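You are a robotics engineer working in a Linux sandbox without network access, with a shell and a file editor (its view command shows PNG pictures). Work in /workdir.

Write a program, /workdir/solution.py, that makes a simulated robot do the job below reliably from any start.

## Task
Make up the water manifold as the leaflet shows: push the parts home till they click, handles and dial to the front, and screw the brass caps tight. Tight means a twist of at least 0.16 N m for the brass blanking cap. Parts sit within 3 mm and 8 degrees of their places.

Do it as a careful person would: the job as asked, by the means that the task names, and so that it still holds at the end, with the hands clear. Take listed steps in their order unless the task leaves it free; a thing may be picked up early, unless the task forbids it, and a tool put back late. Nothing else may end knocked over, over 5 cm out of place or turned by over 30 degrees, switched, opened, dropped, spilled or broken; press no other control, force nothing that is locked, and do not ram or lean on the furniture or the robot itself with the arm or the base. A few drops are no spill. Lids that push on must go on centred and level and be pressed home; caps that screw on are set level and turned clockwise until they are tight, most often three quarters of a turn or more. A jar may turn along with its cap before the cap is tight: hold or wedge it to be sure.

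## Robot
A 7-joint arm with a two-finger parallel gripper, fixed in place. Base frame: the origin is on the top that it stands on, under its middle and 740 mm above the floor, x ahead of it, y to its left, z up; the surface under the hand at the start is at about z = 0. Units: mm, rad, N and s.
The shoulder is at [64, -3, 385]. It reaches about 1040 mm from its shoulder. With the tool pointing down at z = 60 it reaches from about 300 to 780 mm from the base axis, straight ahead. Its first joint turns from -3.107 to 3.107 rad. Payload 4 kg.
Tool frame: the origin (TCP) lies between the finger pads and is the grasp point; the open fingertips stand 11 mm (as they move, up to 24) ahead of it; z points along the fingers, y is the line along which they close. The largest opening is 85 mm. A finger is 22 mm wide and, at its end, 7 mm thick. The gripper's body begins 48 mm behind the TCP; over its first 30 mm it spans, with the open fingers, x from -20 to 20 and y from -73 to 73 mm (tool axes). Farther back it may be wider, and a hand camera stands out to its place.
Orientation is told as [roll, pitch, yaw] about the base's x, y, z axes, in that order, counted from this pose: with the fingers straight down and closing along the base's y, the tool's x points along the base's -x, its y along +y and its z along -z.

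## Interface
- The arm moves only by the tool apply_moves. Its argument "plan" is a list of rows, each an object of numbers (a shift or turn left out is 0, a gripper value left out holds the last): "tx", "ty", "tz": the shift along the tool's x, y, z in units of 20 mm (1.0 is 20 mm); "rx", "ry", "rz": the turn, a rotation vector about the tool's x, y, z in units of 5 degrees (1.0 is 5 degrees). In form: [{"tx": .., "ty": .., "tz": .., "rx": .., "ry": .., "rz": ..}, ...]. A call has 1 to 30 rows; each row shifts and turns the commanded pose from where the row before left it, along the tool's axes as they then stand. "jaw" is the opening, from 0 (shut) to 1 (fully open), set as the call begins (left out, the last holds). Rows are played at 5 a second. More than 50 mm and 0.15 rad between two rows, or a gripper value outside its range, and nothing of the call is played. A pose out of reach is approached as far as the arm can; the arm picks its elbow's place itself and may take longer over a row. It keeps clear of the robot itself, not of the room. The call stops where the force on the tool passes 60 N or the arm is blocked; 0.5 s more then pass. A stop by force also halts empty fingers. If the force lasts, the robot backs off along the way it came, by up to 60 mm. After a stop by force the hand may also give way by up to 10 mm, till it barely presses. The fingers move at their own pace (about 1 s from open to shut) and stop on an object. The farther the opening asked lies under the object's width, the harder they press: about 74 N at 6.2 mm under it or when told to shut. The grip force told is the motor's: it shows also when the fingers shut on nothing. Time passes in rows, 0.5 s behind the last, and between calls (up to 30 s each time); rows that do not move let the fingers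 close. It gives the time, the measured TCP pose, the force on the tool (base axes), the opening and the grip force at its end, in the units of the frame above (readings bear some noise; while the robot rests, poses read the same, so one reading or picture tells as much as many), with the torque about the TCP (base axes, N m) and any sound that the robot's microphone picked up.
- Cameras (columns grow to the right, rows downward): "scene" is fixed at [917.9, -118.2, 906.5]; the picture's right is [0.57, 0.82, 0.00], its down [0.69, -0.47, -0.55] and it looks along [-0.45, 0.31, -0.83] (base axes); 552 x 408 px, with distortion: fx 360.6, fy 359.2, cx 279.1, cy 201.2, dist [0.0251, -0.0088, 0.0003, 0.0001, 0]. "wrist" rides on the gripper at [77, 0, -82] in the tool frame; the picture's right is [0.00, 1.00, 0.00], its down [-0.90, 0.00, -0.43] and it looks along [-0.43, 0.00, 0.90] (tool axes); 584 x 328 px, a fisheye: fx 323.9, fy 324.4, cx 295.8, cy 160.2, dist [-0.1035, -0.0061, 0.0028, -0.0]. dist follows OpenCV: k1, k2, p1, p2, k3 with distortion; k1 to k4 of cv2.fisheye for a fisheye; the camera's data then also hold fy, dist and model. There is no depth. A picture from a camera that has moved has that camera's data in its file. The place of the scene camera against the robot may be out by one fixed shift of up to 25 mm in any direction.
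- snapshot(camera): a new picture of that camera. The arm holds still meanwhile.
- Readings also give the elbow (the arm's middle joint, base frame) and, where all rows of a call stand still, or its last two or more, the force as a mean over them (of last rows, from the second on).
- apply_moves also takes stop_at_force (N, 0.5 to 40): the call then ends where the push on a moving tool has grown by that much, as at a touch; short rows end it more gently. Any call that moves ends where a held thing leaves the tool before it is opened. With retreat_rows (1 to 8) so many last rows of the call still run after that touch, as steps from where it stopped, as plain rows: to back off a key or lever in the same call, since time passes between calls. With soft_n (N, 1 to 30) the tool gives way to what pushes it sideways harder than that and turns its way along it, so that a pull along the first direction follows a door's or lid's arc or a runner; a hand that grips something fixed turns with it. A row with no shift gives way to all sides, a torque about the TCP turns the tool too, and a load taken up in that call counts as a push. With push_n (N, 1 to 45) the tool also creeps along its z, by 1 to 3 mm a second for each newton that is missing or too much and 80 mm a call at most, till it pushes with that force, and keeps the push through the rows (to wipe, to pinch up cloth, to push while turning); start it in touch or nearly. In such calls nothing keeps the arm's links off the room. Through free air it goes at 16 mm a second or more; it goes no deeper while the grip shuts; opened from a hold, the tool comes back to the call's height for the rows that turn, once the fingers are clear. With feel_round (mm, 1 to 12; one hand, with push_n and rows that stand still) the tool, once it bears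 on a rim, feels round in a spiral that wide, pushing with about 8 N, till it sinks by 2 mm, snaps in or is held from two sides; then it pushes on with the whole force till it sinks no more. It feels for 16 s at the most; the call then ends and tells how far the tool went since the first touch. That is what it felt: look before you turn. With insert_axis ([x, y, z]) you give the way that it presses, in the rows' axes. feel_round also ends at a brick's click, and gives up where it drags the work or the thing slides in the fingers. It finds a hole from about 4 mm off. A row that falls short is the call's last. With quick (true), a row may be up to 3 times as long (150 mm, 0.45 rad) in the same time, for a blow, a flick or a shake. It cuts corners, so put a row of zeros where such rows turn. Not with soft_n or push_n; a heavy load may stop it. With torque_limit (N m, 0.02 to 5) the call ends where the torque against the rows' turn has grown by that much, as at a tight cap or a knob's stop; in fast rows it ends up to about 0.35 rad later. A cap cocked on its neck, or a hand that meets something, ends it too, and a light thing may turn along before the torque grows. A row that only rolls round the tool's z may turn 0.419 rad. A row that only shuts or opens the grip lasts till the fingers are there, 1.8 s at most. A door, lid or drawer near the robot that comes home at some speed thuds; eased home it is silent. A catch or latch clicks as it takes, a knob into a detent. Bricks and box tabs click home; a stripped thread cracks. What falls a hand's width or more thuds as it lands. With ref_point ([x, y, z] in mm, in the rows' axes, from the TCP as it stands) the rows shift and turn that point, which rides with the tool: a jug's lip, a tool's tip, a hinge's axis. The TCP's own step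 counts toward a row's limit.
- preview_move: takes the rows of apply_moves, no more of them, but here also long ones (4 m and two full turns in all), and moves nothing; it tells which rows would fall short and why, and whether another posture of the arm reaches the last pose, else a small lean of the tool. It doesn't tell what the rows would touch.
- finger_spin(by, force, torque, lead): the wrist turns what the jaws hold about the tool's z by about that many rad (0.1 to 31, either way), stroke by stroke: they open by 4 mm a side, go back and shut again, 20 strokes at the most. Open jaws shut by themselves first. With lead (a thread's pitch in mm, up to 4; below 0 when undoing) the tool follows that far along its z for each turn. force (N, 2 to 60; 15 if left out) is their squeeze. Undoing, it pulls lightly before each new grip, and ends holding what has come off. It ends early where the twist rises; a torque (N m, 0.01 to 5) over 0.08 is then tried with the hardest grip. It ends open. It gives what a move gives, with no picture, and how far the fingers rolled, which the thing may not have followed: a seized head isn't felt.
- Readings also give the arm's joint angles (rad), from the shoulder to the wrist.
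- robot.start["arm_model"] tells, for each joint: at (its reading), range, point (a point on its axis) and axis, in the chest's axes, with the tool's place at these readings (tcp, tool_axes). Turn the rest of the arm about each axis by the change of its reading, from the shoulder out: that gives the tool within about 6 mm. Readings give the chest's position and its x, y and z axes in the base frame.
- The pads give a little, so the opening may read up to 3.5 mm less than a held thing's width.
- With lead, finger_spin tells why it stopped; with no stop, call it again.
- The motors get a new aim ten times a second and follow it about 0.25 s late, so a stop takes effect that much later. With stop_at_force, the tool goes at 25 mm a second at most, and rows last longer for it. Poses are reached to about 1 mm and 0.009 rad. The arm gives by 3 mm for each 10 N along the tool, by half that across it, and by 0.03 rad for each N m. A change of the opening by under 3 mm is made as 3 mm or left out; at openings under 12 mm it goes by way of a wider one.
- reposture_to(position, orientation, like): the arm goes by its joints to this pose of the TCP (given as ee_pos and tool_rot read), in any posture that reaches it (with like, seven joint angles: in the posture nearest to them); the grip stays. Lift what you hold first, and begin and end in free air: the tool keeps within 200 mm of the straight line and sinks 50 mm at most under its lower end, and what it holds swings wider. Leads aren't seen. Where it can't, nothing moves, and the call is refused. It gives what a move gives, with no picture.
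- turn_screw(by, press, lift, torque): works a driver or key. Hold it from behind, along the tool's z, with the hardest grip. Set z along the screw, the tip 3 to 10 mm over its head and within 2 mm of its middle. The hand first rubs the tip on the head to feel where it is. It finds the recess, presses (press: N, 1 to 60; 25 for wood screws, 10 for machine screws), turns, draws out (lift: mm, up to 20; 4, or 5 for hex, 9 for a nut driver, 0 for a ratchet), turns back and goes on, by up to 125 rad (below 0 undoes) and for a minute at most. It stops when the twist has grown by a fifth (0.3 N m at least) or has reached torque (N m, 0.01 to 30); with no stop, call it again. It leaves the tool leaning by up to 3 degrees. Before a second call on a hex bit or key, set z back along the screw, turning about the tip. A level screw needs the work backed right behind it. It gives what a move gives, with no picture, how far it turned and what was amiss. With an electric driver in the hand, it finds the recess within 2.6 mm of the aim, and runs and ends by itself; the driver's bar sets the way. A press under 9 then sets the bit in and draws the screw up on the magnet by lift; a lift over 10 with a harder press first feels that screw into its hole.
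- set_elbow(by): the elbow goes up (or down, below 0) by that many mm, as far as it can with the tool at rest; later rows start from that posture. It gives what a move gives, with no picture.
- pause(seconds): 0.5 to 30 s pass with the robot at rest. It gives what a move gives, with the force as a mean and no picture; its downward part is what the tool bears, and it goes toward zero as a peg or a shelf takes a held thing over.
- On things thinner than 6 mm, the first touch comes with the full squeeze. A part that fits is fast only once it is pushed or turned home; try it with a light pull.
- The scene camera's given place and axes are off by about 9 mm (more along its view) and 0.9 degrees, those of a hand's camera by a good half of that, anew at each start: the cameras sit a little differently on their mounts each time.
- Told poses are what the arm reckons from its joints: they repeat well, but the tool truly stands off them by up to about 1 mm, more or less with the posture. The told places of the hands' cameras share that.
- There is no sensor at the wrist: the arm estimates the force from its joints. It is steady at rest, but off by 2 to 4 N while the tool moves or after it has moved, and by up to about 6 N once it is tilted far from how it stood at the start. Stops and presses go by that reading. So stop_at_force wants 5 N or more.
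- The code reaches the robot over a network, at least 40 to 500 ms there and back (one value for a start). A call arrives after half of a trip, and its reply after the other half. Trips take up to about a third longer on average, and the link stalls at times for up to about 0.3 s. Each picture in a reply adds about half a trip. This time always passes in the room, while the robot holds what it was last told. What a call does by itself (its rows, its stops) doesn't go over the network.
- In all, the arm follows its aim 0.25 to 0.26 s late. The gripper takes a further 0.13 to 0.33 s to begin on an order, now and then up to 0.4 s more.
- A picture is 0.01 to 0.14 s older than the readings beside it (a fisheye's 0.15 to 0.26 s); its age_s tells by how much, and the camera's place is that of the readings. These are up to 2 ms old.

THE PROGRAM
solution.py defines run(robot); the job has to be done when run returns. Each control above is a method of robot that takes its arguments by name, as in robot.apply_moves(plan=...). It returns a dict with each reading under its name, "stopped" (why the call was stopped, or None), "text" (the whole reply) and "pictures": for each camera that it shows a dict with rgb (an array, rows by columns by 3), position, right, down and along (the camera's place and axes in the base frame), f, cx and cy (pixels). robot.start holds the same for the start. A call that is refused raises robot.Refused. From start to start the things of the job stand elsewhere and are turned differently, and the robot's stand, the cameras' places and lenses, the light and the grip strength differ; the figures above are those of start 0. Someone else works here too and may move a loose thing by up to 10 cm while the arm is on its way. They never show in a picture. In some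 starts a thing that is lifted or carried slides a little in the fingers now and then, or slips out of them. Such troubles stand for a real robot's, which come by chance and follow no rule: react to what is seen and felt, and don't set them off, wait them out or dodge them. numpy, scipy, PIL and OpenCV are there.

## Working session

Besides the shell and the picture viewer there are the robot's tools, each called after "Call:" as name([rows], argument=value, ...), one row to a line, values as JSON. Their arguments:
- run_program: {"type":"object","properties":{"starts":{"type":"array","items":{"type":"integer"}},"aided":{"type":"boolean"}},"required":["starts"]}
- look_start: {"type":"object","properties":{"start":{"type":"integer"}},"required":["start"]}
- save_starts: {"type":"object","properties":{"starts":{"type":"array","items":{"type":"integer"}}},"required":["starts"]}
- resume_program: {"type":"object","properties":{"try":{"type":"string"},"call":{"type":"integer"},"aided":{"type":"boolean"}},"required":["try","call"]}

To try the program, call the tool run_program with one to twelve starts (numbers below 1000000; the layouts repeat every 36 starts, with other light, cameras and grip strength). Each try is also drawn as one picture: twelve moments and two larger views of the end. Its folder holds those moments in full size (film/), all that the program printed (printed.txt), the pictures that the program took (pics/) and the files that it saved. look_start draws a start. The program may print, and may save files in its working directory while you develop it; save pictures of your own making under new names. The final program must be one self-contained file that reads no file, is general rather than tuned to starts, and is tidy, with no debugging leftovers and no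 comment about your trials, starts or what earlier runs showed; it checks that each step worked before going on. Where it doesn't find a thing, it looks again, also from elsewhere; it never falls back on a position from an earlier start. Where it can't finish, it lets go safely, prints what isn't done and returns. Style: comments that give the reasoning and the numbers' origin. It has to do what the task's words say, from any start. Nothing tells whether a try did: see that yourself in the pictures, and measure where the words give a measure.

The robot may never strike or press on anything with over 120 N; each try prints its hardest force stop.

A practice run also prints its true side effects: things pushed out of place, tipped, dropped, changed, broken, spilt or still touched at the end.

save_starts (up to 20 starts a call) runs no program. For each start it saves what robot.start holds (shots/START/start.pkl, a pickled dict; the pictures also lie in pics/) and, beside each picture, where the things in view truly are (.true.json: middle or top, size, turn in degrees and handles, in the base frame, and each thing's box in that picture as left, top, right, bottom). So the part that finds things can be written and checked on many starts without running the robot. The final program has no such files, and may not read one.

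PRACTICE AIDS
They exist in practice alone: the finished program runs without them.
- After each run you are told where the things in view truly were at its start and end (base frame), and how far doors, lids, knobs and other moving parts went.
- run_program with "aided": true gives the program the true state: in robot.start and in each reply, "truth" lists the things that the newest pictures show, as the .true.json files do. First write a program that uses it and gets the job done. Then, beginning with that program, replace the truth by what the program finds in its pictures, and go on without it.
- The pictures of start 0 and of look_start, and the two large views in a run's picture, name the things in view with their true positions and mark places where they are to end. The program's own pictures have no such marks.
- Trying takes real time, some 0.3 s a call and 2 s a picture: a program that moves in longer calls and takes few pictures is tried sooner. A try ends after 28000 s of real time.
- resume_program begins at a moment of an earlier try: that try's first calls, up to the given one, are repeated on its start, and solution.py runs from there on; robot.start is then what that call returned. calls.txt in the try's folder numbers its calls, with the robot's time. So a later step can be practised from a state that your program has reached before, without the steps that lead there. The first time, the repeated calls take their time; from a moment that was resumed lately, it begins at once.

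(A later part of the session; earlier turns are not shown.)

View /workdir/runs/084_start256/film.png

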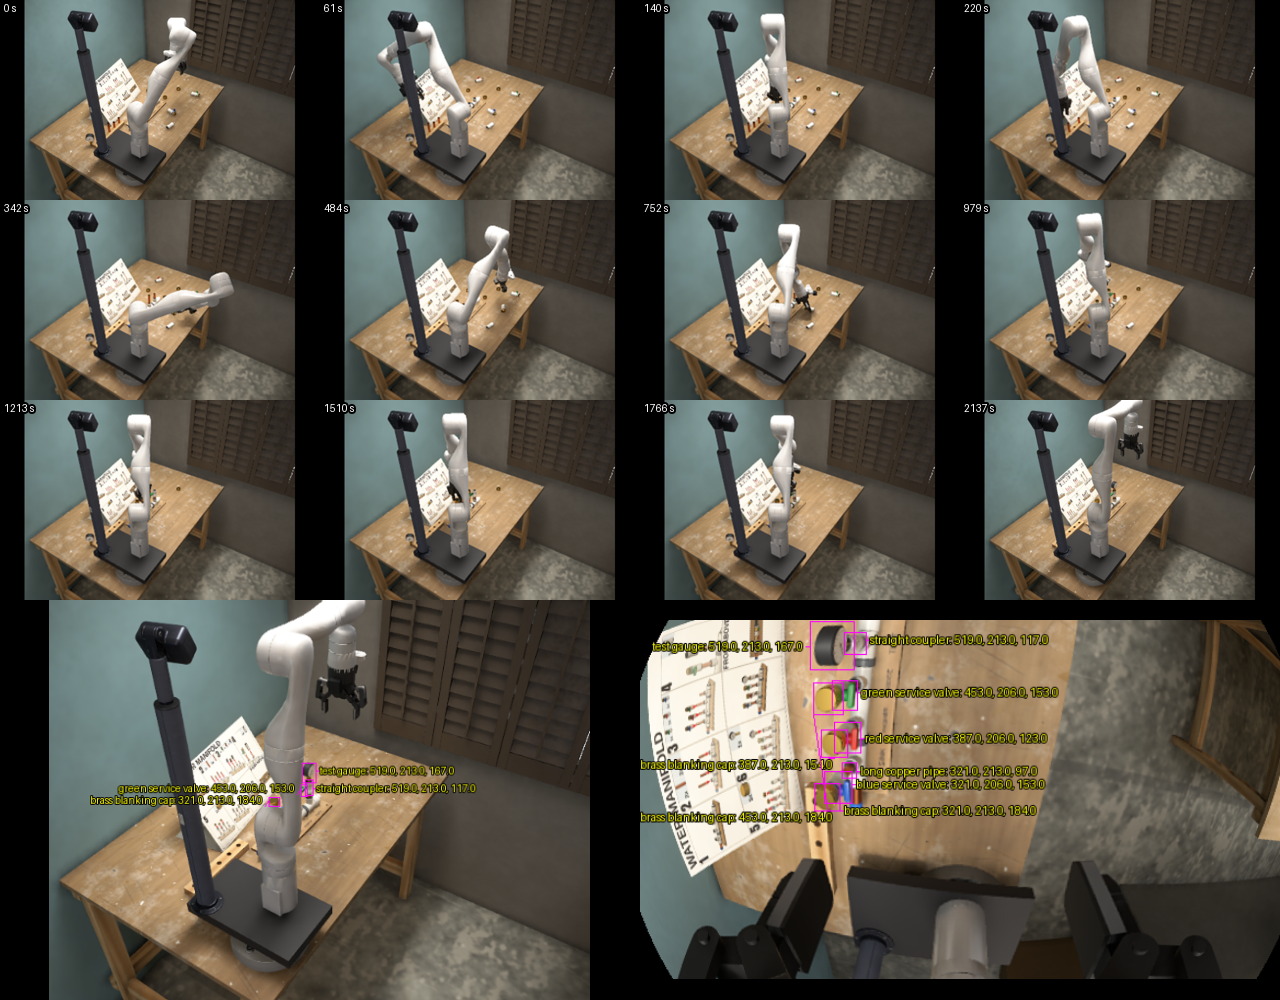

